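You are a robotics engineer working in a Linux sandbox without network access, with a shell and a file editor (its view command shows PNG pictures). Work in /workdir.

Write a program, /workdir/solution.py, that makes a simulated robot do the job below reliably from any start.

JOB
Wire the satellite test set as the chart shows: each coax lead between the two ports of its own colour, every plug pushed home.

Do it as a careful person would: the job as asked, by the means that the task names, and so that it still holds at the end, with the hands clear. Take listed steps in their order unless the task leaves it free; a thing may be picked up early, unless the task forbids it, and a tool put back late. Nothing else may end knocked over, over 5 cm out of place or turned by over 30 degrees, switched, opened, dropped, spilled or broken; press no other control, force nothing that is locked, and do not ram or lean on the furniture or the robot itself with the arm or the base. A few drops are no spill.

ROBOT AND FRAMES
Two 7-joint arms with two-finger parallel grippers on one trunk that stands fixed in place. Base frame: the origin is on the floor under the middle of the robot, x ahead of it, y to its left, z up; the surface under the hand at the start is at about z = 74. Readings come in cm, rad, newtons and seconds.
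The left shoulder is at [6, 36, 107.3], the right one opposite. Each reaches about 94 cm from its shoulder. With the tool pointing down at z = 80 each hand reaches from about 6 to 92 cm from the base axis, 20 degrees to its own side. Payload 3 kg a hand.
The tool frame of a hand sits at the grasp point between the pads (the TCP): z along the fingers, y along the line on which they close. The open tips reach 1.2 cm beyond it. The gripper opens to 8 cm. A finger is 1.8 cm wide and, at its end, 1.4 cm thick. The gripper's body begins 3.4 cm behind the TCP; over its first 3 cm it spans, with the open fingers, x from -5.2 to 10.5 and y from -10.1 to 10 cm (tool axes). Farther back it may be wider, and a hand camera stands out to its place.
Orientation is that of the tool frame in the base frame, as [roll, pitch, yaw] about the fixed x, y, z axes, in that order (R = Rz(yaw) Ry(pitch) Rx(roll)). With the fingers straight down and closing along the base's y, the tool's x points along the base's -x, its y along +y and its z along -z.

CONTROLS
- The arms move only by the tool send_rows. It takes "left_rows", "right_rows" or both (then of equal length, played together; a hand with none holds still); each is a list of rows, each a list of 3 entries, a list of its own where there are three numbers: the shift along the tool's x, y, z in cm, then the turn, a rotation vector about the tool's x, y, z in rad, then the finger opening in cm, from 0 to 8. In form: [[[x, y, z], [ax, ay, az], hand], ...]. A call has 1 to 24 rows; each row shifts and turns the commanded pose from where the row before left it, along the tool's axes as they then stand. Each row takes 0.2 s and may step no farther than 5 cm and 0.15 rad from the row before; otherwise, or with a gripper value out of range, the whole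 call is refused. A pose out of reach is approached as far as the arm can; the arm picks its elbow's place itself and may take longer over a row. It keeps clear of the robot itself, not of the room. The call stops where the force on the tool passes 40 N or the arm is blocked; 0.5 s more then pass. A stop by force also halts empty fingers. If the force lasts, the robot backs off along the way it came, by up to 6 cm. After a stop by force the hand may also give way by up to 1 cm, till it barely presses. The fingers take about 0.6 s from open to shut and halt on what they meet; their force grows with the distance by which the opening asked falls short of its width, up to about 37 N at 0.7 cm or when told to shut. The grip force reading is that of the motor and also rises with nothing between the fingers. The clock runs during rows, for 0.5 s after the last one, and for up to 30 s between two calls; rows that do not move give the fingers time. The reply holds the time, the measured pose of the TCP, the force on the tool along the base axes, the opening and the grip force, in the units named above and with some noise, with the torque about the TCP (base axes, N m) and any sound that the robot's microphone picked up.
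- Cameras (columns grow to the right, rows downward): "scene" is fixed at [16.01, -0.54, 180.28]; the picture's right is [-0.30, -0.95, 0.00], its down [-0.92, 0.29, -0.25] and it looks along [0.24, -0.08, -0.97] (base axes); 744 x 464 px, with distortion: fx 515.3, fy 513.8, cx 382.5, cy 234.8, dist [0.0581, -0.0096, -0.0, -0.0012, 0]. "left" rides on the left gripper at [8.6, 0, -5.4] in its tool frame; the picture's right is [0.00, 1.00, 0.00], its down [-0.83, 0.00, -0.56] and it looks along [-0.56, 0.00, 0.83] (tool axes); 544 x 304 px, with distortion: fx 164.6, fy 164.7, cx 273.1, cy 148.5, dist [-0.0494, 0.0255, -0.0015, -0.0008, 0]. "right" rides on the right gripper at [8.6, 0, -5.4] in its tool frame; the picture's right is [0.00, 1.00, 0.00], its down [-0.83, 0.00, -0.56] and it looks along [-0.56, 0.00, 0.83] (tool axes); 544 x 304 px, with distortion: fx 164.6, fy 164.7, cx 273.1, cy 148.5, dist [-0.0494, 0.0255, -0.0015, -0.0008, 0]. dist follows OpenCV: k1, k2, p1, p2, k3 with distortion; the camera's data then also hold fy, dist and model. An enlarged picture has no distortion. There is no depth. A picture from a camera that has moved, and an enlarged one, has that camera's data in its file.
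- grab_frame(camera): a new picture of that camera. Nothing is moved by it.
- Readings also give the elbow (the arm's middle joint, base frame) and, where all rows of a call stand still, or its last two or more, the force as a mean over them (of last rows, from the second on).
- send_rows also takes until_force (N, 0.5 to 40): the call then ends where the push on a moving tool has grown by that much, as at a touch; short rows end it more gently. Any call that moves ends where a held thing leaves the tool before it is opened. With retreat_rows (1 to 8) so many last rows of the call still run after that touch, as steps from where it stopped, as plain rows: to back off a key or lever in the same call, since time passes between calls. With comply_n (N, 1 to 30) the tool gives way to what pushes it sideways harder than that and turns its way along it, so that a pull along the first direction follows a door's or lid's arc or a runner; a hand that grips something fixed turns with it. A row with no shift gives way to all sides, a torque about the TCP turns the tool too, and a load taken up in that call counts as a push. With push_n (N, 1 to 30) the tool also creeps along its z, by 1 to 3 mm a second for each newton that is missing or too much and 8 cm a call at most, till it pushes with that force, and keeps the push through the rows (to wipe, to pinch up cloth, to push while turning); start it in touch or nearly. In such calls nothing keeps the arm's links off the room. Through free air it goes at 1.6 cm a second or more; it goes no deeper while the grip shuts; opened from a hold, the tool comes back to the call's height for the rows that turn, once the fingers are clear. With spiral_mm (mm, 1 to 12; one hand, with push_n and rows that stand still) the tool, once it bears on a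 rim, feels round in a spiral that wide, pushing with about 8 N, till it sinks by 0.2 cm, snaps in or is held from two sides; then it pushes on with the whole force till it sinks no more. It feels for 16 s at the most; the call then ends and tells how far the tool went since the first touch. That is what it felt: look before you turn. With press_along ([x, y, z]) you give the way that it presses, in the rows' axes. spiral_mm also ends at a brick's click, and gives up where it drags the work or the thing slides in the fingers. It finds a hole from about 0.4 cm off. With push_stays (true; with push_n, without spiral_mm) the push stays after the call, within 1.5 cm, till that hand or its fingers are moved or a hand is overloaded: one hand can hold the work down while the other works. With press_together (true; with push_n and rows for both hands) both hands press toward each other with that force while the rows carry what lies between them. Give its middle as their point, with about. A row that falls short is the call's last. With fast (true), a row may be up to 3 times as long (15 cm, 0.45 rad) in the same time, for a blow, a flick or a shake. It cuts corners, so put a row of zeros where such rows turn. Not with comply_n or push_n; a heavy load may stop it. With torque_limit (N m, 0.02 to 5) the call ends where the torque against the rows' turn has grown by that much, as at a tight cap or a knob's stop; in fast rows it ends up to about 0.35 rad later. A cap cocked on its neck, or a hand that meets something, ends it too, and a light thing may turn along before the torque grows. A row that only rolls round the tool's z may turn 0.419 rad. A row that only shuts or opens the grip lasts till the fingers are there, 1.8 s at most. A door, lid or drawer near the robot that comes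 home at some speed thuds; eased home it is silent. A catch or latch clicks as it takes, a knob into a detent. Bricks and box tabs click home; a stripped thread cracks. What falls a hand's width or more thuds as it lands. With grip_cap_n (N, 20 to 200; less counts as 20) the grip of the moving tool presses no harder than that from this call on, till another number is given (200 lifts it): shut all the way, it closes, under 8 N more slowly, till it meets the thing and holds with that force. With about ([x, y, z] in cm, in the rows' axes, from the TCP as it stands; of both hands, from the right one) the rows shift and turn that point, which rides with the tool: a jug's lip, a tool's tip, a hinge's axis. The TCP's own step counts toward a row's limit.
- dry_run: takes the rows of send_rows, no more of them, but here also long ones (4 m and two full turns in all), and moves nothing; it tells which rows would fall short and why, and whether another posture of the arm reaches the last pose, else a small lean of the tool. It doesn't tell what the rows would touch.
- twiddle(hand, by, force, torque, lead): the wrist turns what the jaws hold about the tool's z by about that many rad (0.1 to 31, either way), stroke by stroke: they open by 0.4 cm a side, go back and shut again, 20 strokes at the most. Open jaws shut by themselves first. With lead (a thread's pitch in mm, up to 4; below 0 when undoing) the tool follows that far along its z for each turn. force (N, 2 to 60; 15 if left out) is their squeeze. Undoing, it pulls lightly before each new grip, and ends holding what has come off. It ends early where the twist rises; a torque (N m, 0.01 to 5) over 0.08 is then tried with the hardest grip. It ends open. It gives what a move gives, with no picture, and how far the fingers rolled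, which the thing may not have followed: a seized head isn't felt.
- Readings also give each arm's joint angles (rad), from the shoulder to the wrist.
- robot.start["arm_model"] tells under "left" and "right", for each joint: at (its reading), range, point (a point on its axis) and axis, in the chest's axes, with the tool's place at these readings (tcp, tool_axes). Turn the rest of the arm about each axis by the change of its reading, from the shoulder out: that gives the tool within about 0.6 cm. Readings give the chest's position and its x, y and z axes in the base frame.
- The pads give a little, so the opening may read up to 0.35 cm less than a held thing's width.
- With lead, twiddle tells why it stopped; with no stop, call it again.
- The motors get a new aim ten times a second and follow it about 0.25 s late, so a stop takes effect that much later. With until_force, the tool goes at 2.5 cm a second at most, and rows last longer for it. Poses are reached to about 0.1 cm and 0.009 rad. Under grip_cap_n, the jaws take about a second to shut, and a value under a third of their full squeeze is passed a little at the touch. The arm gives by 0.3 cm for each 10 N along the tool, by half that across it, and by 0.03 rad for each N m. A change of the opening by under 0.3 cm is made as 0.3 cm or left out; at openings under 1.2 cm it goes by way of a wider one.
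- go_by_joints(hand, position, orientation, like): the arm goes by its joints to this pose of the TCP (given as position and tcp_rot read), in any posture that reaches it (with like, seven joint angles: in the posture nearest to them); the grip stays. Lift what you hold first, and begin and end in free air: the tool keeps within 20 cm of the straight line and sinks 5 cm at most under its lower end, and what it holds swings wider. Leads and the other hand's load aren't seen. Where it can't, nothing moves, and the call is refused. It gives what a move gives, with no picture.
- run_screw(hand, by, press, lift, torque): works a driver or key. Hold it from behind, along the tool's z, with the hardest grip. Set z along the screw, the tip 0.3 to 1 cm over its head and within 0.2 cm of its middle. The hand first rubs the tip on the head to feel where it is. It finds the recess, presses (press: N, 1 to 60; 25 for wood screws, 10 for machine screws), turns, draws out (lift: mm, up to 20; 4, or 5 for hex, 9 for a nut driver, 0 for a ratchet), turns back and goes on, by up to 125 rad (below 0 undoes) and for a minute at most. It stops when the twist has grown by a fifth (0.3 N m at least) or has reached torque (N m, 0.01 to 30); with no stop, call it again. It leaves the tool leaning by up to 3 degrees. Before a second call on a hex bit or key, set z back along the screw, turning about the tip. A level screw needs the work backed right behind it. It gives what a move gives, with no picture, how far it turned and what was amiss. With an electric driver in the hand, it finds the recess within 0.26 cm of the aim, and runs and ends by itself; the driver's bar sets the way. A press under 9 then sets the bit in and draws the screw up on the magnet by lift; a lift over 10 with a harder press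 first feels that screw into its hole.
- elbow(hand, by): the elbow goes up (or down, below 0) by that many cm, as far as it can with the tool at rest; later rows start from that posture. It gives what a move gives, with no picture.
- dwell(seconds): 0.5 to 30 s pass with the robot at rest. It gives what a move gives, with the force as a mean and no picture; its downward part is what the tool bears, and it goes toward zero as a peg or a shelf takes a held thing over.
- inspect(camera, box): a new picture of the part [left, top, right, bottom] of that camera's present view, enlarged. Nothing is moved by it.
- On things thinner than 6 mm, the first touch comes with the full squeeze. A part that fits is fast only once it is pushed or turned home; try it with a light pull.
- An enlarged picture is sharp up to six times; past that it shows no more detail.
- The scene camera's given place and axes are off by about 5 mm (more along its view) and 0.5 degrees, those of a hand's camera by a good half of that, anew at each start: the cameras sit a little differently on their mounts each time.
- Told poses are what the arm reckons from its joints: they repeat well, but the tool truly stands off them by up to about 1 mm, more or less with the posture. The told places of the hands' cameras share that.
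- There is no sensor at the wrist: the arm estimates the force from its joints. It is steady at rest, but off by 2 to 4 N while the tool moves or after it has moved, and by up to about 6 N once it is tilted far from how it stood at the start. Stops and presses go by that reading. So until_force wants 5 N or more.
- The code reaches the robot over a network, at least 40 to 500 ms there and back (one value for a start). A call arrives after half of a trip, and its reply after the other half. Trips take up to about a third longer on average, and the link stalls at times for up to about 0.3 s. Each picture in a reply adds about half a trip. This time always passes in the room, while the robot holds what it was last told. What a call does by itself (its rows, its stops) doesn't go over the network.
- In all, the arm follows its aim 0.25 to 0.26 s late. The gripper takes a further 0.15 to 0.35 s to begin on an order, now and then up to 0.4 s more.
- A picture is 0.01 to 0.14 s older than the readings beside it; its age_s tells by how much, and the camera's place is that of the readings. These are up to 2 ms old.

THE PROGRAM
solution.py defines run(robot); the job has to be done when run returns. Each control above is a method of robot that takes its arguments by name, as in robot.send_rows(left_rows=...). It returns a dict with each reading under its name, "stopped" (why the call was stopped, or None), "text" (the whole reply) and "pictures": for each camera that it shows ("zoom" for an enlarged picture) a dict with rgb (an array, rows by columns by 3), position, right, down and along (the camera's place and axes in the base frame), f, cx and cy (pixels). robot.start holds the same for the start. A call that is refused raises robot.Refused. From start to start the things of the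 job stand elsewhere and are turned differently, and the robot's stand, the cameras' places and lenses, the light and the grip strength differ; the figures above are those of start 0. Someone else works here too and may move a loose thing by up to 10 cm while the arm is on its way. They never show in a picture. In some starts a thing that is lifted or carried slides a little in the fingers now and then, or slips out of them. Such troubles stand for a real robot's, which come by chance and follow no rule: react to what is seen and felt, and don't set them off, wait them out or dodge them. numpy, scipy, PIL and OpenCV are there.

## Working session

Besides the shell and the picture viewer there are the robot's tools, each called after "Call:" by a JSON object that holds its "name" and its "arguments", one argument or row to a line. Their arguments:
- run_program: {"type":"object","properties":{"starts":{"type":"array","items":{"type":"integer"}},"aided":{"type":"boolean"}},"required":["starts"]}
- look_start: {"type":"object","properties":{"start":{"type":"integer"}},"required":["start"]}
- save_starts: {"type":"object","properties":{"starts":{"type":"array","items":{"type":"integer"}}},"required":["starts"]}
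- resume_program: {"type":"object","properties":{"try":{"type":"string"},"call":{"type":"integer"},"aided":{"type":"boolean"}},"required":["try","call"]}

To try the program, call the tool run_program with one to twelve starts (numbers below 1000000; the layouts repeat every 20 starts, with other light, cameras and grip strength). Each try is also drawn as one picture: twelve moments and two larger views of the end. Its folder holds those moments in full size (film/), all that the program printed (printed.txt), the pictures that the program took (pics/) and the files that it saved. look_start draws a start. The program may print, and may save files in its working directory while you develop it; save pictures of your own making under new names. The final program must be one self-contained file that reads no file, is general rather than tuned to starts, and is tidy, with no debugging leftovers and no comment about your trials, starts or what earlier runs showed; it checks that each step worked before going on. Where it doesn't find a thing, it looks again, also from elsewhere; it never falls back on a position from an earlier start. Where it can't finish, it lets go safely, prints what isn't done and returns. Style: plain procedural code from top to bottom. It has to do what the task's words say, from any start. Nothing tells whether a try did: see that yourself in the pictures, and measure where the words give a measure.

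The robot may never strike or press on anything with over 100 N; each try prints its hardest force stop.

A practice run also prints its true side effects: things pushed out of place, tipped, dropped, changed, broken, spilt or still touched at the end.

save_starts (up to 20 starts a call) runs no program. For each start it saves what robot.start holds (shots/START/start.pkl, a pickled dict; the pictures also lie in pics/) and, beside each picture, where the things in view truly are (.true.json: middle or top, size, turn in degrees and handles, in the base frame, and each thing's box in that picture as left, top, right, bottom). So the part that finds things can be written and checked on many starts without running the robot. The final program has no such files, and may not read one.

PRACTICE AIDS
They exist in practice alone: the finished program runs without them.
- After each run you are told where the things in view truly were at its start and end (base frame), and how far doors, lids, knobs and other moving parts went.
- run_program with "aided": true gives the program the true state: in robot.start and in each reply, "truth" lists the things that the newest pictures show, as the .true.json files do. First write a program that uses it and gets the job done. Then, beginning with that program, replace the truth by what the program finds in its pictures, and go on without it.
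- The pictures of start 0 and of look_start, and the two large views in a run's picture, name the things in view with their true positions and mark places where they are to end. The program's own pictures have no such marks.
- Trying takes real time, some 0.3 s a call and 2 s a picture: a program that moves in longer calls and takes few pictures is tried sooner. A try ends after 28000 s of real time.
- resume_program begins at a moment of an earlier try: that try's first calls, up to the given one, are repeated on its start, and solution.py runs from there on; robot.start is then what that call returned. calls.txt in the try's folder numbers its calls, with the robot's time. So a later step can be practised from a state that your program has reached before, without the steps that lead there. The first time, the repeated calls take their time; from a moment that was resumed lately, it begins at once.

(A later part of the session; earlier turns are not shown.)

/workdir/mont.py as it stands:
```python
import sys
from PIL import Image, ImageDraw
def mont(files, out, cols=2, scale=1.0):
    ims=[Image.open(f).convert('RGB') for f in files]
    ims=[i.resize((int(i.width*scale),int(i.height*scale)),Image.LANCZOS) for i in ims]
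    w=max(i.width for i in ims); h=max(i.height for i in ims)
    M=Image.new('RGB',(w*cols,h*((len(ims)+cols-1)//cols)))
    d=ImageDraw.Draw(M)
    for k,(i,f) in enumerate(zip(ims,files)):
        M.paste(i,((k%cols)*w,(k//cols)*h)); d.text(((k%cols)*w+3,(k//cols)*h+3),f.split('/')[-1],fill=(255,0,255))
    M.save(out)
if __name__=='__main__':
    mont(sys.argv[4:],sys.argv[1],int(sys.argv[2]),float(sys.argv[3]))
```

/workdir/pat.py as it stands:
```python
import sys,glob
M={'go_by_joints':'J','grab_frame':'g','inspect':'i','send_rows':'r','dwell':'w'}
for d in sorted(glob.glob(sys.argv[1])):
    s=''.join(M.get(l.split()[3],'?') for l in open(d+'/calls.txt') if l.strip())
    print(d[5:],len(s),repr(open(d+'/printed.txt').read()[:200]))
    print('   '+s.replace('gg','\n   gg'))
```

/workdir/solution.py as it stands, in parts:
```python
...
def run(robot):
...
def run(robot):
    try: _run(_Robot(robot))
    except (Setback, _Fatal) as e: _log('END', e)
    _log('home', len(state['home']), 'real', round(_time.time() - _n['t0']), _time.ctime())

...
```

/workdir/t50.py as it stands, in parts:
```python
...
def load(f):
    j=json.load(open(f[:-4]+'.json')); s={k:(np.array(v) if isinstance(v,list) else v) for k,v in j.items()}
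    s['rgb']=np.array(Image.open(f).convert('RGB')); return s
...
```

Call:
{"name": "run_program", "arguments": {
  "starts": [130,150,170,125]
}}

```text
start 130: the program ran to its end; ended at 574 s after 250 calls; force stops 0; side effects: none; picture: runs/040_start130/film.png
truly, at the start (base frame, cm): black coax lead middle [69.1, 28.0, 74.3]; black coax plug middle [66.4, 17.2, 74.7], turned -2.0 degrees; black coax plug middle [71.2, 17.0, 74.7], turned -2.0 degrees; green coax lead middle [33.6, 40.9, 74.3]; green coax plug middle [36.1, 30.0, 74.7], turned 25.0 degrees; green coax plug middle [40.4, 32.0, 74.7], turned 25.0 degrees; red coax lead middle [55.0, 35.3, 74.3]; red coax plug middle [48.3, 26.4, 74.7], turned -24.0 degrees; red coax plug middle [52.7, 24.4, 74.7], turned -24.0 degrees; yellow coax lead middle [51.8, -36.9, 74.4]; yellow coax plug middle [55.5, -26.6, 74.7], turned -29.0 degrees; yellow coax plug middle [57.9, -28.0, 74.7], turned -23.0 degrees; white coax lead middle [45.4, -38.7, 74.4]; white coax plug middle [41.0, -28.4, 74.7], turned 11.0 degrees; white coax plug middle [45.9, -27.6, 74.7], turned 9.0 degrees; wiring chart middle [75.8, -9.2, 87.3], turned -99.0 degrees
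truly, at the end (base frame, cm): black coax lead middle [59.4, 2.9, 81.7]; black coax plug middle [55.4, 11.3, 81.5], turned 120.0 degrees; black coax plug middle [54.7, -5.7, 79.1], turned -25.0 degrees; green coax lead middle [49.8, -1.2, 83.2]; green coax plug middle [54.7, -12.9, 79.1], turned -9.0 degrees; green coax plug middle [51.8, 11.3, 81.5], turned 127.0 degrees; red coax lead middle [46.9, 2.2, 82.1]; red coax plug middle [54.7, -2.1, 79.1], turned -32.0 degrees; red coax plug middle [48.2, 11.3, 81.5], turned 133.0 degrees; yellow coax lead middle [47.1, 0.1, 81.6]; yellow coax plug middle [44.6, 11.3, 81.5], turned -134.0 degrees; yellow coax plug middle [54.7, -9.3, 79.1], turned 82.0 degrees; white coax lead middle [48.6, -3.5, 83.2]; white coax plug middle [50.7, -12.9, 79.1], turned 81.0 degrees; white coax plug middle [38.9, -1.5, 79.5], turned -87.0 degrees
[250 566s] home 10 real 1285 Fri Dec 25 23:12:03 2026

start 150: the program ran to its end; ended at 571 s after 240 calls; force stops 0; side effects: none; picture: runs/040_start150/film.png
truly, at the start (base frame, cm): black coax lead middle [69.1, 28.0, 74.3]; black coax plug middle [66.4, 17.2, 74.7], turned -2.0 degrees; black coax plug middle [71.2, 17.0, 74.7], turned -2.0 degrees; green coax lead middle [33.6, 40.9, 74.3]; green coax plug middle [36.1, 30.0, 74.7], turned 25.0 degrees; green coax plug middle [40.4, 32.0, 74.7], turned 25.0 degrees; red coax lead middle [55.0, 35.3, 74.3]; red coax plug middle [48.3, 26.4, 74.7], turned -24.0 degrees; red coax plug middle [52.7, 24.4, 74.7], turned -24.0 degrees; yellow coax lead middle [51.8, -36.9, 74.4]; yellow coax plug middle [55.5, -26.6, 74.7], turned -29.0 degrees; yellow coax plug middle [57.9, -28.0, 74.7], turned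 -23.0 degrees; white coax lead middle [45.4, -38.7, 74.4]; white coax plug middle [41.0, -28.4, 74.7], turned 11.0 degrees; white coax plug middle [45.9, -27.6, 74.7], turned 9.0 degrees; wiring chart middle [75.8, -9.2, 87.3], turned -99.0 degrees
truly, at the end (base frame, cm): black coax lead middle [59.5, 2.9, 81.6]; black coax plug middle [55.4, 11.3, 81.5], turned 123.0 degrees; black coax plug middle [54.7, -5.7, 79.1], turned -27.0 degrees; green coax lead middle [49.9, -1.8, 85.9]; green coax plug middle [54.7, -12.9, 79.1], turned -7.0 degrees; green coax plug middle [51.8, 11.3, 81.5], turned 117.0 degrees; red coax lead middle [47.2, 2.1, 82.2]; red coax plug middle [54.7, -2.1, 79.1], turned -24.0 degrees; red coax plug middle [48.2, 11.3, 81.5], turned 139.0 degrees; yellow coax lead middle [47.1, 0.1, 81.6]; yellow coax plug middle [44.6, 11.3, 81.5], turned -138.0 degrees; yellow coax plug middle [54.7, -9.3, 79.1], turned 82.0 degrees; white coax lead middle [42.2, -10.3, 84.2]; white coax plug middle [38.9, -1.5, 79.5], turned -117.0 degrees; white coax plug middle [50.7, -12.9, 79.1], turned 87.0 degrees
[240 562s] home 10 real 1296 Fri Dec 25 23:12:16 2026

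start 170: the program ran to its end; ended at 567 s after 240 calls; force stops 0; side effects: none; picture: runs/040_start170/film.png
truly, at the start (base frame, cm): black coax lead middle [69.0, 28.0, 74.3]; black coax plug middle [66.4, 17.2, 74.7], turned -1.0 degrees; black coax plug middle [71.2, 17.1, 74.7], turned -1.0 degrees; green coax lead middle [33.6, 40.9, 74.3]; green coax plug middle [36.0, 30.0, 74.7], turned 25.0 degrees; green coax plug middle [40.4, 32.0, 74.7], turned 25.0 degrees; red coax lead middle [55.0, 35.3, 74.3]; red coax plug middle [48.3, 26.4, 74.7], turned -24.0 degrees; red coax plug middle [52.7, 24.4, 74.7], turned -24.0 degrees; yellow coax lead middle [51.8, -36.9, 74.4]; yellow coax plug middle [55.5, -26.5, 74.7], turned -29.0 degrees; yellow coax plug middle [57.9, -27.9, 74.7], turned -23.0 degrees; white coax lead middle [45.4, -38.7, 74.4]; white coax plug middle [41.0, -28.4, 74.7], turned 11.0 degrees; white coax plug middle [45.9, -27.5, 74.7], turned 9.0 degrees; wiring chart middle [75.8, -9.2, 87.3], turned -99.0 degrees
truly, at the end (base frame, cm): black coax lead middle [59.6, 3.0, 81.8]; black coax plug middle [55.4, 11.4, 81.5], turned 122.0 degrees; black coax plug middle [54.7, -5.7, 79.1], turned -27.0 degrees; green coax lead middle [49.8, -1.1, 83.0]; green coax plug middle [54.7, -12.9, 79.1], turned -8.0 degrees; green coax plug middle [51.8, 11.3, 81.5], turned 127.0 degrees; red coax lead middle [46.9, 2.2, 82.1]; red coax plug middle [54.7, -2.1, 79.1], turned -37.0 degrees; red coax plug middle [48.2, 11.3, 81.5], turned 127.0 degrees; yellow coax lead middle [47.1, 0.2, 81.7]; yellow coax plug middle [44.6, 11.3, 81.5], turned -139.0 degrees; yellow coax plug middle [54.7, -9.3, 79.1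], turned 83.0 degrees; white coax lead middle [48.7, -3.4, 83.2]; white coax plug middle [50.7, -12.9, 79.1], turned 80.0 degrees; white coax plug middle [38.9, -1.5, 79.5], turned -83.0 degrees
[240 559s] home 10 real 1310 Fri Dec 25 23:12:30 2026

start 125: the program ran to its end; ended at 479 s after 250 calls; force stops 0; side effects: none; picture: runs/040_start125/film.png
truly, at the start (base frame, cm): black coax lead middle [70.5, 39.4, 74.3]; black coax plug middle [66.1, 29.1, 74.7], turned -10.0 degrees; black coax plug middle [70.9, 28.2, 74.7], turned -10.0 degrees; green coax lead middle [44.5, 43.3, 74.3]; green coax plug middle [43.4, 32.2, 74.7], turned 7.0 degrees; green coax plug middle [48.1, 32.7, 74.7], turned 7.0 degrees; red coax lead middle [62.0, 40.3, 74.3]; red coax plug middle [55.8, 31.0, 74.7], turned -22.0 degrees; red coax plug middle [60.2, 29.3, 74.7], turned -22.0 degrees; yellow coax lead middle [63.8, -33.5, 74.3]; yellow coax plug middle [67.4, -22.9, 74.7], turned -31.0 degrees; yellow coax plug middle [71.5, -25.4, 74.7], turned -31.0 degrees; white coax lead middle [49.7, -31.3, 74.3]; white coax plug middle [49.1, -20.2, 74.7], turned -10.0 degrees; white coax plug middle [53.9, -21.0, 74.7], turned -10.0 degrees
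truly, at the end (base frame, cm): black coax lead middle [70.0, 7.8, 81.4]; black coax plug middle [65.4, 16.3, 81.5], turned 127.0 degrees; black coax plug middle [64.7, -0.7, 79.1], turned -72.0 degrees; green coax lead middle [60.0, 3.2, 85.9]; green coax plug middle [64.7, -7.9, 79.1], turned -26.0 degrees; green coax plug middle [61.8, 16.3, 81.5], turned 127.0 degrees; red coax lead middle [56.8, 7.0, 82.8]; red coax plug middle [64.7, 2.9, 79.1], turned -30.0 degrees; red coax plug middle [58.2, 16.3, 81.5], turned 132.0 degrees; yellow coax lead middle [63.5, 7.7, 83.3]; yellow coax plug middle [64.7, -4.3, 79.1], turned 83.0 degrees; yellow coax plug middle [54.6, 16.3, 81.5], turned -101.0 degrees; white coax lead middle [52.1, -5.3, 83.5]; white coax plug middle [48.9, 3.5, 79.5], turned -102.0 degrees; white coax plug middle [60.7, -7.9, 79.1], turned 82.0 degrees
[32 64s]     WIDTH right 1.36 -> 1.3 in send_rows None
[132 268s] push left MISSED lean 105.0 shoulder-aim [0.06 0.08 1.11] ahead/aside of found [ 0.25 -0.08] F [-0.1, -0.9, -0
[134 271s] push left MISSED lean 105.0 shoulder-aim [-0.03 -0.01  1.07] ahead/aside of found [0.37 0.03] F [-1.7, 0.2, 0.
[136 274s] push left MISSED lean 105.0 shoulder-aim [-0.   -0.04  1.11] ahead/aside of found [-0.03  0.02] F [0.0, -1.2, 
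[226 451s] push left MISSED lean 120.0 shoulder-aim [-0.01 -0.12  0.95] ahead/aside of found [0.09 0.07] F [-1.2, 0.3, 1.
[228 455s] push left MISSED lean 120.0 shoulder-aim [0.01 0.13 0.92] ahead/aside of found [ 0.48 -0.08] F [-2.0, 0.5, 1.1
[230 458s] push left MISSED lean 120.0 shoulder-aim [-0.   -0.04  0.92] ahead/aside of found [-0.03  0.02] F [-3.6, -0.9,
[250 475s] home 10 real 1223 Fri Dec 25 23:11:03 2026
```

```bash
cd /workdir && cp final_v2.py solution.py; python - <<'EOF'
import glob,re
for d in sorted(glob.glob('runs/040_start*')):
    print(d)
    for l in open(d+'/stops.txt'):
        m=re.match(r"(\d+) (\w+) (\[.*?\]) (.*?) (\[.*)",l)
        names=eval(m[3]); 
        print('  ',m[1],m[2],names[2:4],re.findall(r'[\d.]+ N',m[4]), m[4][:70] if names[2]!='push_home' else '')
EOF
head -c 700 runs/040_start130/stops.txt; grep -E "grip|push|port" runs/040_start125/log.txt | sed -n '/^\[1[23]/p;/^\[2[23]/p' | cut -c1-190
```

```text
runs/040_start125
   39 red ['g', 'insert'] [] stopped in row 14 (right hand): the force on the tool changed by as mu
   48 red ['g', 'insert'] [] stopped in row 14 (left hand): the force on the tool changed by as muc
   81 black ['g', 'insert'] [] stopped in row 14 (right hand): the force on the tool changed by as mu
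   90 black ['g', 'insert'] [] stopped in row 14 (left hand): the force on the tool changed by as muc
   123 yellow ['g', 'insert'] [] stopped in row 14 (right hand): the force on the tool changed by as mu
   132 yellow ['g', 'insert'] [] stopped in row 8 (left hand): the force on the tool changed by as much
   134 yellow ['g', 'insert'] [] stopped in row 7 (left hand): the force on the tool changed by as much
   136 yellow ['g', 'insert'] [] stopped in row 8 (left hand): the force on the tool changed by as much
   142 yellow ['g', 'insert'] [] stopped in row 13 (left hand): the force on the tool changed by as muc
   175 green ['g', 'insert'] [] stopped in row 14 (right hand): the force on the tool changed by as mu
   184 green ['g', 'insert'] [] stopped in row 14 (left hand): the force on the tool changed by as muc
   217 white ['g', 'insert'] [] stopped in row 12 (right hand): the force on the tool changed by as mu
   226 white ['g', 'insert'] [] stopped in row 9 (left hand): the force on the tool changed by as much
   228 white ['g', 'insert'] [] stopped in row 10 (left hand): the force on the tool changed by as muc
   230 white ['g', 'insert'] [] stopped in row 10 (left hand): the force on the tool changed by as muc
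   236 white ['g', 'insert'] [] stopped in row 14 (left hand): the force on the tool changed by as muc
runs/040_start130
   35 red ['g', 'insert'] [] stopped in row 14 (right hand): the force on the tool changed by as mu
   44 red ['g', 'insert'] [] stopped in row 13 (left hand): the force on the tool changed by as muc
   81 black ['g', 'insert'] [] stopped in row 13 (right hand): the force on the tool changed by as mu
   90 black ['g', 'insert'] [] stopped in row 13 (left hand): the force on the tool changed by as muc
   133 yellow ['g', 'insert'] [] stopped in row 14 (right hand): the force on the tool changed by as mu
   142 yellow ['g', 'insert'] [] stopped in row 13 (left hand): the force on the tool changed by as muc
   175 green ['g', 'insert'] [] stopped in row 14 (right hand): the force on the tool changed by as mu
   184 green ['g', 'insert'] [] stopped in row 14 (left hand): the force on the tool changed by as muc
   227 white ['g', 'insert'] [] stopped in row 14 (right hand): the force on the tool changed by as mu
   236 white ['g', 'insert'] [] stopped in row 14 (left hand): the force on the tool changed by as muc
runs/040_start150
   35 red ['g', 'insert'] [] stopped in row 14 (right hand): the force on the tool changed by as mu
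   44 red ['g', 'insert'] [] stopped in row 14 (left hand): the force on the tool changed by as muc
   77 black ['g', 'insert'] [] stopped in row 14 (right hand): the force on the tool changed by as mu
   86 black ['g', 'insert'] [] stopped in row 14 (left hand): the force on the tool changed by as muc
   129 yellow ['g', 'insert'] [] stopped in row 14 (right hand): the force on the tool changed by as mu
   138 yellow ['g', 'insert'] [] stopped in row 14 (left hand): the force on the tool changed by as muc
   175 green ['g', 'insert'] [] stopped in row 14 (right hand): the force on the tool changed by as mu
   184 green ['g', 'insert'] [] stopped in row 14 (left hand): the force on the tool changed by as muc
   217 white ['g', 'insert'] [] stopped in row 14 (right hand): the force on the tool changed by as mu
   226 white ['g', 'insert'] [] stopped in row 13 (left hand): the force on the tool changed by as muc
runs/040_start170
   35 red ['g', 'insert'] [] stopped in row 14 (right hand): the force on the tool changed by as mu
   44 red ['g', 'insert'] [] stopped in row 14 (left hand): the force on the tool changed by as muc
   77 black ['g', 'insert'] [] stopped in row 14 (right hand): the force on the tool changed by as mu
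   86 black ['g', 'insert'] [] stopped in row 14 (left hand): the force on the tool changed by as muc
   129 yellow ['g', 'insert'] [] stopped in row 14 (right hand): the force on the tool changed by as mu
   138 yellow ['g', 'insert'] [] stopped in row 13 (left hand): the force on the tool changed by as muc
   171 green ['g', 'insert'] [] stopped in row 14 (right hand): the force on the tool changed by as mu
   180 green ['g', 'insert'] [] stopped in row 14 (left hand): the force on the tool changed by as muc
   217 white ['g', 'insert'] [] stopped in row 14 (right hand): the force on the tool changed by as mu
   226 white ['g', 'insert'] [] stopped in row 13 (left hand): the force on the tool changed by as muc
35 red ['move', 'push_home', 'g', 'insert', 'carry_on'] stopped in row 14 (right hand): the force on the tool changed by as much as was asked; the commanded pose now lies on the row's line, as far along as the tool got [-0.7, -1.0, -0.5] [-2.2, 0.2, 2.4] [47.23, 12.86, 100.71] [54.11, -2.63, 79.72]
44 red ['move', 'push_home', 'g', 'insert', 'carry_on'] stopped in row 13 (left hand): the force on the tool changed by as much as was asked; the commanded pose now lies on the row's line, as far along as the tool got [0.0, -2.0, 0.1] [1.5, -0.3, -0.4] [47.91, 12.17, 82.16] [39.68, -27.08, 106.06]
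81 black ['move', 'push_home', 'g', 'insert', 'carry_on'] stopped in row 13 (right hand): the force o[120 247s] port [64.77 -4.13 77.74] off [0.25 0.27 0.04] q 0.72
[121 247s] grip right angle 41.4 side 1.0 behind 2.04 beside 0.80 y -0.08 w 1.3 roll 1 q 0.57 tilt 1.2 az -38 
[123 254s] push right HOME lean 240.0 shoulder-aim [-0.03 -0.03  0.03] ahead/aside of found [ 0.23 -0.01] F [-0.4, 2.0, -1.3]
[129 263s] port [54.7  16.29 80.22] off [0.2  0.04 0.02] q 0.7
[130 263s] grip left angle 49.1 side 0.4 behind 1.93 beside 0.47 y -0.09 w 1.33 roll -4 q 0.51 tilt 2.7 az 100 
[132 268s] push left MISSED lean 105.0 shoulder-aim [0.06 0.08 1.11] ahead/aside of found [ 0.25 -0.08] F [-0.1, -0.9, -0.3]
[134 271s] push left MISSED lean 105.0 shoulder-aim [-0.03 -0.01  1.07] ahead/aside of found [0.37 0.03] F [-1.7, 0.2, 0.8]
[136 274s] push left MISSED lean 105.0 shoulder-aim [-0.   -0.04  1.11] ahead/aside of found [-0.03  0.02] F [0.0, -1.2, 0.2]
[139 277s] port [54.69 16.27 80.23] off [0.19 0.01 0.03] q 0.69
[223 445s] port [49.08  3.4  78.27] off [ 0.32 -0.08  0.17] q 0.63
[224 445s] grip left angle 51.8 side -0.1 behind 2.08 beside 0.33 y -0.00 w 1.39 roll 1 q 0.65 tilt 4.9 az 121 
[226 451s] push left MISSED lean 120.0 shoulder-aim [-0.01 -0.12  0.95] ahead/aside of found [0.09 0.07] F [-1.2, 0.3, 1.1]
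[228 455s] push left MISSED lean 120.0 shoulder-aim [0.01 0.13 0.92] ahead/aside of found [ 0.48 -0.08] F [-2.0, 0.5, 1.1]
[230 458s] push left MISSED lean 120.0 shoulder-aim [-0.   -0.04  0.92] ahead/aside of found [-0.03  0.02] F [-3.6, -0.9, 0.6]
[233 461s] port [49.06  3.42 78.28] off [ 0.3  -0.07  0.18] q 0.6
[234 461s] grip left angle 52.0 side -0.4 behind 1.89 beside 0.63 y 0.01 w 1.39 roll -19 q 0.60 tilt 0.7 az -176 
[236 467s] push left HOME lean 120.0 shoulder-aim [-0.04  0.02 -0.01] ahead/aside of found [0.23 0.03] F [-2.5, 1.7, 2.3]
```

```bash
cd /workdir && md5sum solution.py final_v2.py && python - <<'EOF'
import glob,json,numpy as np,subprocess
fs=sorted(glob.glob('runs/038_start137/pics/*_zoom.json'))
keep=[]
for f in fs:
    j=json.load(open(f)); p=np.array(j['position'])
    d=np.array(j['along'])+np.array(j['right'])*(272-j['cx'])/j['f']+np.array(j['down'])*(152-j['cy'])/j['f']
    t=(74.69-p[2])/d[2]
    if 0<t<24 and j['f']<760 and d[2]<-0.75: keep.append(f[:-5]+'.png')
print(keep); subprocess.run(['python','mont.py','/tmp/m1.png','3','0.7']+keep[3:6])
EOF
```

```text
a42693c2ee05fa03226f9240833fe363  solution.py
a42693c2ee05fa03226f9240833fe363  final_v2.py
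['runs/038_start137/pics/013_zoom.png', 'runs/038_start137/pics/067_zoom.png', 'runs/038_start137/pics/118_zoom.png', 'runs/038_start137/pics/166_zoom.png', 'runs/038_start137/pics/179_zoom.png', 'runs/038_start137/pics/190_zoom.png', 'runs/038_start137/pics/244_zoom.png']
```

View /tmp/m1.png

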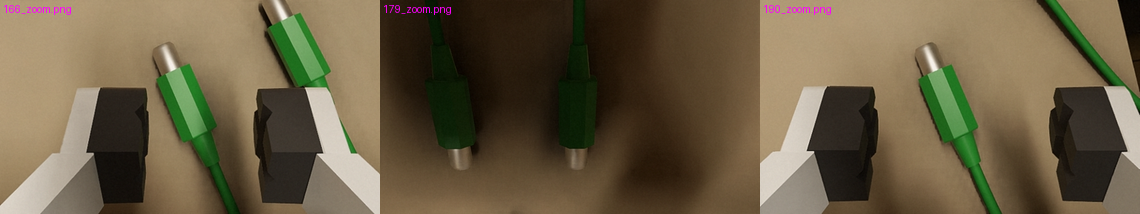

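Call:
{"name": "run_program", "arguments": {
  "starts": [141,143,145,147,149,152,154,157,158,190]
}}

```text
start 141: the program ran to its end; ended at 429 s after 229 calls; force stops 0; side effects: none; picture: runs/041_start141/film.png
truly, at the start (base frame, cm): black coax lead middle [60.9, 48.7, 74.3]; black coax plug middle [61.0, 37.6, 74.7], turned 13.0 degrees; black coax plug middle [65.6, 38.6, 74.7], turned 13.0 degrees; green coax lead middle [37.8, 49.1, 74.3]; green coax plug middle [38.0, 38.0, 74.7], turned 13.0 degrees; green coax plug middle [42.7, 39.1, 74.7], turned 13.0 degrees; red coax lead middle [51.0, 50.6, 74.3]; red coax plug middle [48.4, 39.7, 74.7], turned -1.0 degrees; red coax plug middle [53.2, 39.6, 74.7], turned -1.0 degrees; yellow coax lead middle [64.9, -25.9, 74.3]; yellow coax plug middle [57.6, -17.4, 74.7], turned 28.0 degrees; yellow coax plug middle [61.9, -15.1, 74.7], turned 28.0 degrees; white coax lead middle [40.5, -24.7, 74.3]; white coax plug middle [42.6, -13.8, 74.7], turned -23.0 degrees; white coax plug middle [47.0, -15.7, 74.7], turned -23.0 degrees; wiring chart middle [84.3, 0.1, 87.3], turned -87.0 degrees
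truly, at the end (base frame, cm): black coax lead middle [54.7, 12.6, 83.6]; black coax plug middle [59.7, 4.3, 79.1], turned -50.0 degrees; black coax plug middle [60.4, 21.3, 81.5], turned 129.0 degrees; green coax lead middle [55.7, 8.1, 86.8]; green coax plug middle [59.7, -2.9, 79.1], turned 0.0 degrees; green coax plug middle [56.8, 21.3, 81.5], turned 128.0 degrees; red coax lead middle [51.8, 12.0, 82.5]; red coax plug middle [59.7, 7.9, 79.1], turned -35.0 degrees; red coax plug middle [53.2, 21.3, 81.5], turned 128.0 degrees; yellow coax lead middle [52.0, 9.7, 83.1]; yellow coax plug middle [49.6, 21.3, 81.5], turned -116.0 degrees; yellow coax plug middle [59.7, 0.7, 79.1], turned 82.0 degrees; white coax lead middle [47.8, 0.0, 85.7]; white coax plug middle [43.9, 8.5, 79.5], turned -122.0 degrees; white coax plug middle [55.7, -2.9, 79.1], turned 81.0 degrees

start 143: the program ran to its end; ended at 439 s after 227 calls; force stops 0; side effects: none; picture: runs/041_start143/film.png
truly, at the start (base frame, cm): black coax lead middle [69.3, 38.4, 74.3]; black coax plug middle [64.1, 28.5, 74.7], turned -15.0 degrees; black coax plug middle [68.8, 27.3, 74.7], turned -15.0 degrees; green coax lead middle [38.6, 35.2, 74.3]; green coax plug middle [38.9, 24.0, 74.7], turned 14.0 degrees; green coax plug middle [43.5, 25.2, 74.7], turned 14.0 degrees; red coax lead middle [51.9, 40.2, 74.3]; red coax plug middle [53.6, 29.1, 74.7], turned 21.0 degrees; red coax plug middle [58.0, 30.9, 74.7], turned 21.0 degrees; yellow coax lead middle [71.0, -35.6, 74.3]; yellow coax plug middle [67.9, -24.9, 74.7], turned 4.0 degrees; yellow coax plug middle [72.7, -24.6, 74.7], turned 4.0 degrees; white coax lead middle [53.3, -37.9, 74.3]; white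 coax plug middle [52.9, -26.8, 74.7], turned -10.0 degrees; white coax plug middle [57.6, -27.6, 74.7], turned -10.0 degrees; wiring chart middle [89.4, -11.9, 87.3], turned -96.0 degrees
truly, at the end (base frame, cm): black coax lead middle [60.2, 2.2, 84.6]; black coax plug middle [64.7, -5.7, 79.1], turned -30.0 degrees; black coax plug middle [65.4, 11.3, 81.5], turned 128.0 degrees; green coax lead middle [60.2, -1.8, 86.0]; green coax plug middle [64.7, -12.9, 79.1], turned -20.0 degrees; green coax plug middle [61.8, 11.3, 81.5], turned 128.0 degrees; red coax lead middle [56.8, 1.9, 83.1]; red coax plug middle [64.7, -2.1, 79.1], turned -29.0 degrees; red coax plug middle [58.2, 11.3, 81.5], turned 128.0 degrees; yellow coax lead middle [63.8, 2.7, 83.8]; yellow coax plug middle [64.7, -9.3, 79.1], turned 81.0 degrees; yellow coax plug middle [54.6, 11.3, 81.5], turned -92.0 degrees; white coax lead middle [52.5, -10.1, 85.1]; white coax plug middle [48.9, -1.5, 79.5], turned -122.0 degrees; white coax plug middle [60.7, -12.9, 79.1], turned 82.0 degrees

start 145: the program ran to its end; ended at 439 s after 226 calls; force stops 0; side effects: none; picture: runs/041_start145/film.png
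truly, at the start (base frame, cm): black coax lead middle [70.5, 39.4, 74.3]; black coax plug middle [66.1, 29.1, 74.7], turned -10.0 degrees; black coax plug middle [70.9, 28.2, 74.7], turned -10.0 degrees; green coax lead middle [44.5, 43.3, 74.3]; green coax plug middle [43.4, 32.2, 74.7], turned 7.0 degrees; green coax plug middle [48.1, 32.7, 74.7], turned 7.0 degrees; red coax lead middle [62.0, 40.3, 74.3]; red coax plug middle [55.8, 31.0, 74.7], turned -22.0 degrees; red coax plug middle [60.2, 29.3, 74.7], turned -22.0 degrees; yellow coax lead middle [63.8, -33.5, 74.3]; yellow coax plug middle [67.4, -22.9, 74.7], turned -31.0 degrees; yellow coax plug middle [71.5, -25.4, 74.7], turned -31.0 degrees; white coax lead middle [49.7, -31.3, 74.3]; white coax plug middle [49.1, -20.2, 74.7], turned -10.0 degrees; white coax plug middle [53.9, -21.0, 74.7], turned -10.0 degrees
truly, at the end (base frame, cm): black coax lead middle [70.4, 7.5, 82.7]; black coax plug middle [65.4, 16.3, 81.5], turned 127.0 degrees; black coax plug middle [64.7, -0.7, 79.1], turned -73.0 degrees; green coax lead middle [60.6, 3.2, 86.7]; green coax plug middle [64.7, -7.8, 79.1], turned -10.0 degrees; green coax plug middle [61.8, 16.3, 81.5], turned 127.0 degrees; red coax lead middle [56.8, 7.2, 82.5]; red coax plug middle [64.7, 2.9, 79.1], turned -59.0 degrees; red coax plug middle [58.2, 16.3, 81.5], turned 129.0 degrees; yellow coax lead middle [63.5, 7.7, 83.8]; yellow coax plug middle [64.7, -4.3, 79.1], turned 82.0 degrees; yellow coax plug middle [54.6, 16.3, 81.5], turned -98.0 degrees; white coax lead middle [53.8, -3.9, 87.3]; white coax plug middle [48.9, 3.5, 79.5], turned -127.0 degrees; white coax plug middle [60.7, -7.9, 79.1], turned 82.0 degrees

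start 147: the program ran to its end; ended at 437 s after 232 calls; force stops 0; side effects: none; picture: runs/041_start147/film.png
truly, at the start (base frame, cm): black coax lead middle [67.0, 35.1, 74.3]; black coax plug middle [62.5, 24.9, 74.7], turned -11.0 degrees; black coax plug middle [67.2, 23.9, 74.7], turned -11.0 degrees; green coax lead middle [42.7, 34.0, 74.3]; green coax plug middle [36.9, 24.1, 74.7], turned -26.0 degrees; green coax plug middle [41.0, 23.4, 74.7], turned -18.0 degrees; red coax lead middle [49.6, 29.8, 74.3]; red coax plug middle [47.9, 18.8, 74.7], turned 3.0 degrees; red coax plug middle [52.7, 19.1, 74.7], turned 4.0 degrees; yellow coax lead middle [57.0, -43.8, 74.3]; yellow coax plug middle [61.0, -33.4, 74.7], turned -34.0 degrees; yellow coax plug middle [65.0, -36.1, 74.7], turned -34.0 degrees; white coax lead middle [37.0, -42.4, 74.3]; white coax plug middle [38.9, -31.5, 74.7], turned -22.0 degrees; white coax plug middle [43.3, -33.3, 74.7], turned -22.0 degrees; wiring chart middle [79.6, -6.4, 87.3], turned -96.0 degrees
truly, at the end (base frame, cm): black coax lead middle [55.2, -2.8, 84.6]; black coax plug middle [59.7, -10.7, 79.1], turned -32.0 degrees; black coax plug middle [60.4, 6.3, 81.5], turned 127.0 degrees; green coax lead middle [62.1, -5.5, 83.6]; green coax plug middle [56.8, 6.3, 81.5], turned 123.0 degrees; green coax plug middle [59.7, -17.9, 79.1], turned -53.0 degrees; red coax lead middle [51.7, -3.1, 83.2]; red coax plug middle [59.7, -7.1, 79.1], turned -29.0 degrees; red coax plug middle [53.2, 6.4, 81.5], turned 128.0 degrees; yellow coax lead middle [58.7, -2.3, 83.7]; yellow coax plug middle [59.7, -14.3, 79.1], turned 80.0 degrees; yellow coax plug middle [49.6, 6.3, 81.5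], turned -97.0 degrees; white coax lead middle [50.9, -11.5, 88.3]; white coax plug middle [43.9, -6.5, 79.5], turned -130.0 degrees; white coax plug middle [55.7, -17.9, 79.1], turned 83.0 degrees

start 149: the program ran to its end; ended at 493 s after 232 calls; force stops 0; side effects: none; picture: runs/041_start149/film.png
truly, at the start (base frame, cm): black coax lead middle [64.9, 48.8, 74.3]; black coax plug middle [58.7, 39.6, 74.7], turned -21.0 degrees; black coax plug middle [63.2, 37.8, 74.7], turned -21.0 degrees; green coax lead middle [36.4, 49.5, 74.3]; green coax plug middle [35.9, 38.3, 74.7], turned 10.0 degrees; green coax plug middle [40.7, 39.2, 74.7], turned 10.0 degrees; red coax lead middle [53.3, 49.0, 74.3]; red coax plug middle [46.4, 40.3, 74.7], turned -26.0 degrees; red coax plug middle [50.7, 38.2, 74.7], turned -26.0 degrees; yellow coax lead middle [52.6, -24.9, 74.3]; yellow coax plug middle [55.1, -14.1, 74.7], turned -26.0 degrees; yellow coax plug middle [59.5, -16.1, 74.7], turned -26.0 degrees; white coax lead middle [47.5, -31.0, 74.4]; white coax plug middle [42.5, -21.0, 74.7], turned 14.0 degrees; white coax plug middle [47.2, -19.9, 74.7], turned 7.0 degrees; wiring chart middle [78.3, 7.2, 87.3], turned -98.0 degrees
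truly, at the end (base frame, cm): black coax lead middle [50.1, 12.3, 84.0]; black coax plug middle [54.7, 4.3, 79.1], turned -29.0 degrees; black coax plug middle [55.4, 21.3, 81.5], turned 129.0 degrees; green coax lead middle [49.9, 8.2, 85.9]; green coax plug middle [54.7, -2.9, 79.1], turned -15.0 degrees; green coax plug middle [51.8, 21.3, 81.5], turned 123.0 degrees; red coax lead middle [56.1, 16.6, 82.3]; red coax plug middle [48.2, 21.3, 81.5], turned 128.0 degrees; red coax plug middle [54.7, 7.9, 79.0], turned -58.0 degrees; yellow coax lead middle [53.5, 12.7, 83.7]; yellow coax plug middle [54.7, 0.7, 79.1], turned 83.0 degrees; yellow coax plug middle [44.6, 21.3, 81.5], turned -124.0 degrees; white coax lead middle [43.4, 0.6, 86.6]; white coax plug middle [38.9, 8.5, 79.5], turned -125.0 degrees; white coax plug middle [50.7, -2.9, 79.1], turned 82.0 degrees

start 152: the program ran to its end; ended at 460 s after 229 calls; force stops 0; side effects: none; picture: runs/041_start152/film.png
truly, at the start (base frame, cm): black coax lead middle [68.8, 42.6, 74.3]; black coax plug middle [62.0, 33.9, 74.7], turned -26.0 degrees; black coax plug middle [66.3, 31.8, 74.7], turned -26.0 degrees; green coax lead middle [42.1, 42.7, 74.3]; green coax plug middle [39.1, 32.0, 74.7], turned -3.0 degrees; green coax plug middle [43.9, 31.7, 74.7], turned -3.0 degrees; red coax lead middle [50.6, 39.1, 74.3]; red coax plug middle [48.8, 28.1, 74.7], turned 3.0 degrees; red coax plug middle [53.5, 28.4, 74.7], turned 3.0 degrees; yellow coax lead middle [55.7, -30.5, 74.3]; yellow coax plug middle [54.3, -19.5, 74.7], turned -6.0 degrees; yellow coax plug middle [59.1, -20.0, 74.7], turned -6.0 degrees; white coax lead middle [42.6, -33.9, 74.3]; white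 coax plug middle [39.6, -23.2, 74.7], turned 3.0 degrees; white coax plug middle [44.4, -22.9, 74.7], turned 3.0 degrees; wiring chart middle [81.8, 6.0, 87.3], turned -89.0 degrees
truly, at the end (base frame, cm): black coax lead middle [54.6, 7.6, 83.7]; black coax plug middle [59.7, -0.7, 79.1], turned -51.0 degrees; black coax plug middle [60.4, 16.3, 81.5], turned 127.0 degrees; green coax lead middle [55.4, 3.1, 86.5]; green coax plug middle [59.7, -7.9, 79.1], turned -6.0 degrees; green coax plug middle [56.8, 16.3, 81.5], turned 123.0 degrees; red coax lead middle [51.9, 6.9, 82.6]; red coax plug middle [59.7, 2.9, 79.1], turned -27.0 degrees; red coax plug middle [53.2, 16.3, 81.5], turned 132.0 degrees; yellow coax lead middle [52.1, 4.9, 83.2]; yellow coax plug middle [49.6, 16.3, 81.5], turned -138.0 degrees; yellow coax plug middle [59.7, -4.3, 79.1], turned 84.0 degrees; white coax lead middle [48.6, -4.2, 86.9]; white coax plug middle [43.9, 3.5, 79.5], turned -125.0 degrees; white coax plug middle [55.7, -7.9, 79.1], turned 82.0 degrees

start 154: the program ran to its end; ended at 454 s after 232 calls; force stops 0; side effects: none; picture: runs/041_start154/film.png
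truly, at the start (base frame, cm): black coax lead middle [59.9, 37.1, 74.3]; black coax plug middle [56.0, 26.7, 74.7], turned -8.0 degrees; black coax plug middle [60.8, 26.0, 74.7], turned -8.0 degrees; green coax lead middle [42.4, 36.6, 74.4]; green coax plug middle [35.7, 27.3, 74.7], turned -24.0 degrees; green coax plug middle [40.3, 26.0, 74.7], turned -25.0 degrees; red coax lead middle [49.3, 41.2, 74.4]; red coax plug middle [46.8, 30.6, 74.7], turned 4.0 degrees; red coax plug middle [51.5, 30.1, 74.7], turned -3.0 degrees; yellow coax lead middle [53.3, -37.5, 74.3]; yellow coax plug middle [48.4, -27.5, 74.7], turned 14.0 degrees; yellow coax plug middle [53.0, -26.4, 74.7], turned 14.0 degrees; white coax lead middle [41.6, -38.8, 74.3]; white coax plug middle [37.2, -28.6, 74.7], turned 11.0 degrees; white coax plug middle [41.9, -27.7, 74.7], turned 11.0 degrees; splitter carton middle [86.0, 48.0, 78.5], turned -87.0 degrees
truly, at the end (base frame, cm): black coax lead middle [49.9, 2.0, 83.4]; black coax plug middle [54.7, -5.7, 79.1], turned 1.0 degrees; black coax plug middle [55.4, 11.3, 81.5], turned 128.0 degrees; green coax lead middle [57.0, -0.4, 83.2]; green coax plug middle [51.8, 11.3, 81.5], turned 124.0 degrees; green coax plug middle [54.7, -12.9, 79.1], turned -30.0 degrees; red coax lead middle [47.0, 1.9, 82.5]; red coax plug middle [54.7, -2.1, 79.1], turned -24.0 degrees; red coax plug middle [48.2, 11.3, 81.5], turned 133.0 degrees; yellow coax lead middle [47.4, -0.2, 83.5]; yellow coax plug middle [44.6, 11.3, 81.5], turned -125.0 degrees; yellow coax plug middle [54.7, -9.3, 79.1], turned 82.0 degrees; white coax lead middle [45.5, -7.1, 88.1]; white coax plug middle [38.9, -1.5, 79.5], turned -133.0 degrees; white coax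 plug middle [50.7, -12.9, 79.1], turned 82.0 degrees

start 157: the program ran to its end; ended at 458 s after 240 calls; force stops 0; side effects: none; picture: runs/041_start157/film.png
truly, at the start (base frame, cm): black coax lead middle [64.1, 31.8, 74.3]; black coax plug middle [65.2, 20.7, 74.7], turned 18.0 degrees; black coax plug middle [69.7, 22.2, 74.7], turned 18.0 degrees; green coax lead middle [26.2, 33.6, 74.3]; green coax plug middle [29.5, 23.0, 74.7], turned 30.0 degrees; green coax plug middle [33.7, 25.3, 74.7], turned 30.0 degrees; red coax lead middle [42.9, 36.5, 74.3]; red coax plug middle [45.9, 25.8, 74.7], turned 28.0 degrees; red coax plug middle [50.1, 28.0, 74.7], turned 28.0 degrees; yellow coax lead middle [65.9, -35.4, 74.3]; yellow coax plug middle [59.0, -26.7, 74.7], turned 26.0 degrees; yellow coax plug middle [63.3, -24.6, 74.7], turned 26.0 degrees; white coax lead middle [43.0, -35.1, 74.3]; white coax plug middle [40.1, -24.4, 74.7], turned 3.0 degrees; white coax plug middle [44.9, -24.2, 74.7], turned 3.0 degrees; wiring chart middle [79.7, -10.4, 87.3], turned -87.0 degrees
truly, at the end (base frame, cm): black coax lead middle [50.0, 2.5, 83.8]; black coax plug middle [54.7, -5.7, 79.1], turned -43.0 degrees; black coax plug middle [55.4, 11.3, 81.5], turned 127.0 degrees; green coax lead middle [53.2, -1.7, 88.0]; green coax plug middle [54.7, -12.9, 79.1], turned 48.0 degrees; green coax plug middle [51.8, 11.3, 81.5], turned 123.0 degrees; red coax lead middle [46.9, 2.1, 82.1]; red coax plug middle [54.7, -2.1, 79.1], turned -27.0 degrees; red coax plug middle [48.2, 11.3, 81.5], turned 128.0 degrees; yellow coax lead middle [53.6, 2.7, 83.2]; yellow coax plug middle [54.7, -9.3, 79.1], turned 82.0 degrees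; yellow coax plug middle [44.6, 11.3, 81.5], turned -98.0 degrees; white coax lead middle [43.7, -9.1, 87.1]; white coax plug middle [38.9, -1.5, 79.5], turned -131.0 degrees; white coax plug middle [50.7, -12.9, 79.1], turned 82.0 degrees

start 158: the program ran to its end; ended at 440 s after 228 calls; force stops 0; side effects: none; picture: runs/041_start158/film.png
truly, at the start (base frame, cm): black coax lead middle [72.0, 49.9, 74.3]; black coax plug middle [67.3, 39.8, 74.7], turned -12.0 degrees; black coax plug middle [72.0, 38.8, 74.7], turned -12.0 degrees; green coax lead middle [44.7, 48.5, 74.3]; green coax plug middle [44.0, 37.4, 74.7], turned 9.0 degrees; green coax plug middle [48.8, 38.1, 74.7], turned 9.0 degrees; red coax lead middle [64.3, 49.1, 74.3]; red coax plug middle [56.7, 41.0, 74.7], turned -31.0 degrees; red coax plug middle [60.8, 38.5, 74.7], turned -31.0 degrees; yellow coax lead middle [60.9, -26.8, 74.3]; yellow coax plug middle [61.7, -15.7, 74.7], turned -17.0 degrees; yellow coax plug middle [66.3, -17.1, 74.7], turned -17.0 degrees; white coax lead middle [51.2, -32.6, 74.3]; white coax plug middle [52.0, -21.5, 74.7], turned -16.0 degrees; white coax plug middle [56.6, -22.9, 74.7], turned -16.0 degrees
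truly, at the end (base frame, cm): black coax lead middle [60.0, 12.5, 82.4]; black coax plug middle [64.7, 4.3, 79.1], turned -30.0 degrees; black coax plug middle [65.4, 21.3, 81.5], turned 121.0 degrees; green coax lead middle [59.6, 8.2, 85.5]; green coax plug middle [64.7, -2.9, 79.1], turned -37.0 degrees; green coax plug middle [61.8, 21.3, 81.5], turned 123.0 degrees; red coax lead middle [66.8, 16.6, 84.1]; red coax plug middle [58.2, 21.3, 81.5], turned 133.0 degrees; red coax plug middle [64.7, 7.9, 79.1], turned -66.0 degrees; yellow coax lead middle [57.2, 9.8, 83.2]; yellow coax plug middle [54.6, 21.3, 81.5], turned -119.0 degrees; yellow coax plug middle [64.7, 0.7, 79.1], turned 82.0 degrees; white coax lead middle [53.0, 0.3, 86.2]; white coax plug middle [48.9, 8.5, 79.5], turned -127.0 degrees; white coax plug middle [60.7, -2.9, 79.1], turned 83.0 degrees

start 190: the program ran to its end; ended at 467 s after 262 calls; force stops 0; side effects: none; picture: runs/041_start190/film.png
truly, at the start (base frame, cm): black coax lead middle [69.0, 28.0, 74.3]; black coax plug middle [66.4, 17.2, 74.7], turned -1.0 degrees; black coax plug middle [71.2, 17.1, 74.7], turned -1.0 degrees; green coax lead middle [33.6, 40.9, 74.3]; green coax plug middle [36.0, 30.0, 74.7], turned 25.0 degrees; green coax plug middle [40.4, 32.0, 74.7], turned 25.0 degrees; red coax lead middle [55.0, 35.3, 74.3]; red coax plug middle [48.3, 26.4, 74.7], turned -24.0 degrees; red coax plug middle [52.7, 24.4, 74.7], turned -24.0 degrees; yellow coax lead middle [51.8, -36.9, 74.4]; yellow coax plug middle [55.5, -26.5, 74.7], turned -29.0 degrees; yellow coax plug middle [57.9, -27.9, 74.7], turned -23.0 degrees; white coax lead middle [45.4, -38.7, 74.4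]; white coax plug middle [41.0, -28.4, 74.7], turned 11.0 degrees; white coax plug middle [45.9, -27.5, 74.7], turned 9.0 degrees; wiring chart middle [75.8, -9.2, 87.3], turned -99.0 degrees
truly, at the end (base frame, cm): black coax lead middle [59.1, 3.0, 80.9]; black coax plug middle [55.4, 11.3, 81.5], turned 124.0 degrees; black coax plug middle [54.7, -5.6, 79.1], turned -26.0 degrees; green coax lead middle [50.4, -1.8, 86.6]; green coax plug middle [54.7, -12.8, 79.1], turned 0.0 degrees; green coax plug middle [51.8, 11.3, 81.5], turned 123.0 degrees; red coax lead middle [46.7, 2.1, 82.6]; red coax plug middle [54.7, -2.0, 79.1], turned -38.0 degrees; red coax plug middle [48.2, 11.3, 81.5], turned 133.0 degrees; yellow coax lead middle [53.6, 2.4, 82.5]; yellow coax plug middle [54.7, -9.3, 79.1], turned 83.0 degrees; yellow coax plug middle [44.6, 11.3, 81.5], turned -76.0 degrees; white coax lead middle [42.1, -10.3, 83.9]; white coax plug middle [38.9, -1.5, 79.5], turned -114.0 degrees; white coax plug middle [50.7, -12.9, 79.1], turned 82.0 degrees
```

```bash
cd /workdir && python pat.py 'runs/041_start*' | grep -v -x -E "   (JJ|ggJJ?|ggiJJ?irrrrrJ{3,5}wiririrrriiJJ?iirrrrrJJiirrrrrJJ?(i{10})?)"; python - <<'EOF'
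import glob,subprocess
fs=[]
for d in sorted(glob.glob('runs/041_start*')):
    z=sorted(glob.glob(d+'/pics/*_zoom.png'))[-10:]
    fs+= [z[4],z[3],z[5],z[9]]
subprocess.run(['python','mont.py','/tmp/m1.png','8','0.42']+fs)
EOF
md5sum solution.py; grep -n -i -E "open\(|pickle|truth|start [0-9]|debug|trial" solution.py | grep -v port_stands_open
```

```text
041_start141 228 ''
041_start143 227 ''
041_start145 226 ''
041_start147 230 ''
   ggiJirrrrrJJJwiririrrriiJiirrrrrJJiirrrrrrrJ
041_start149 229 ''
041_start152 228 ''
041_start154 232 ''
   ggiJirrrrrJJJwiririrrriiJiirrrJiirrrrrJJiirrrrrJ
041_start157 235 ''
   ggiJirrrrrJJJJJJJwiririrrriiJiirrrrrJJiirrrrrJ
   ggiJirrrrrJJJJJwiririrrriiJiirrrrrJJiirrrrrrrJiiiiiiiiii
041_start158 227 ''
041_start190 262 ''
   ggiJirrrrrJ
   ggiJirrrrrJ
   ggiJirrrrJ
   ggiJirrrrrJJJwiririrrriiJiirrrrrrrrrJJiirrrrrJ
a42693c2ee05fa03226f9240833fe363  solution.py
```

View /tmp/m1.png

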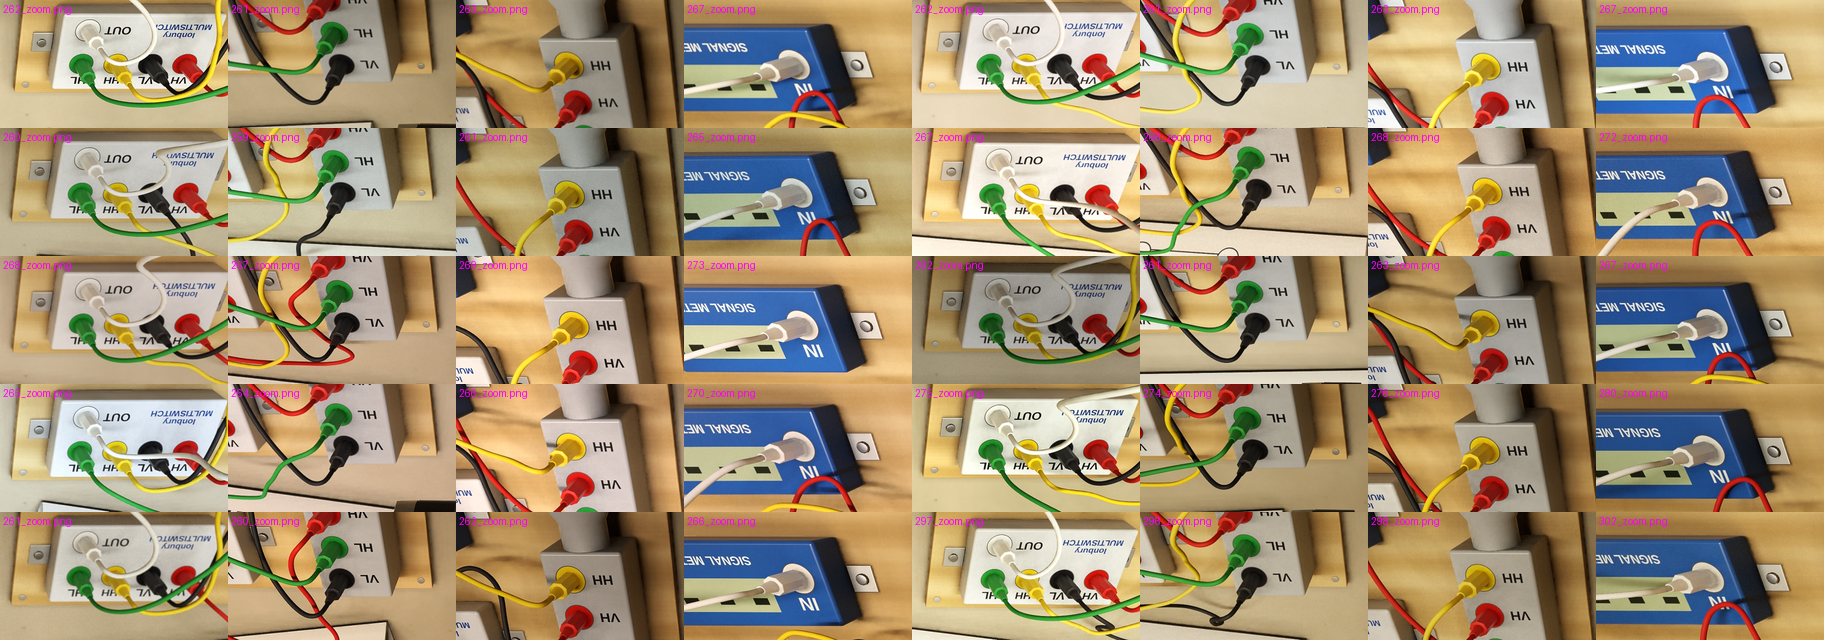

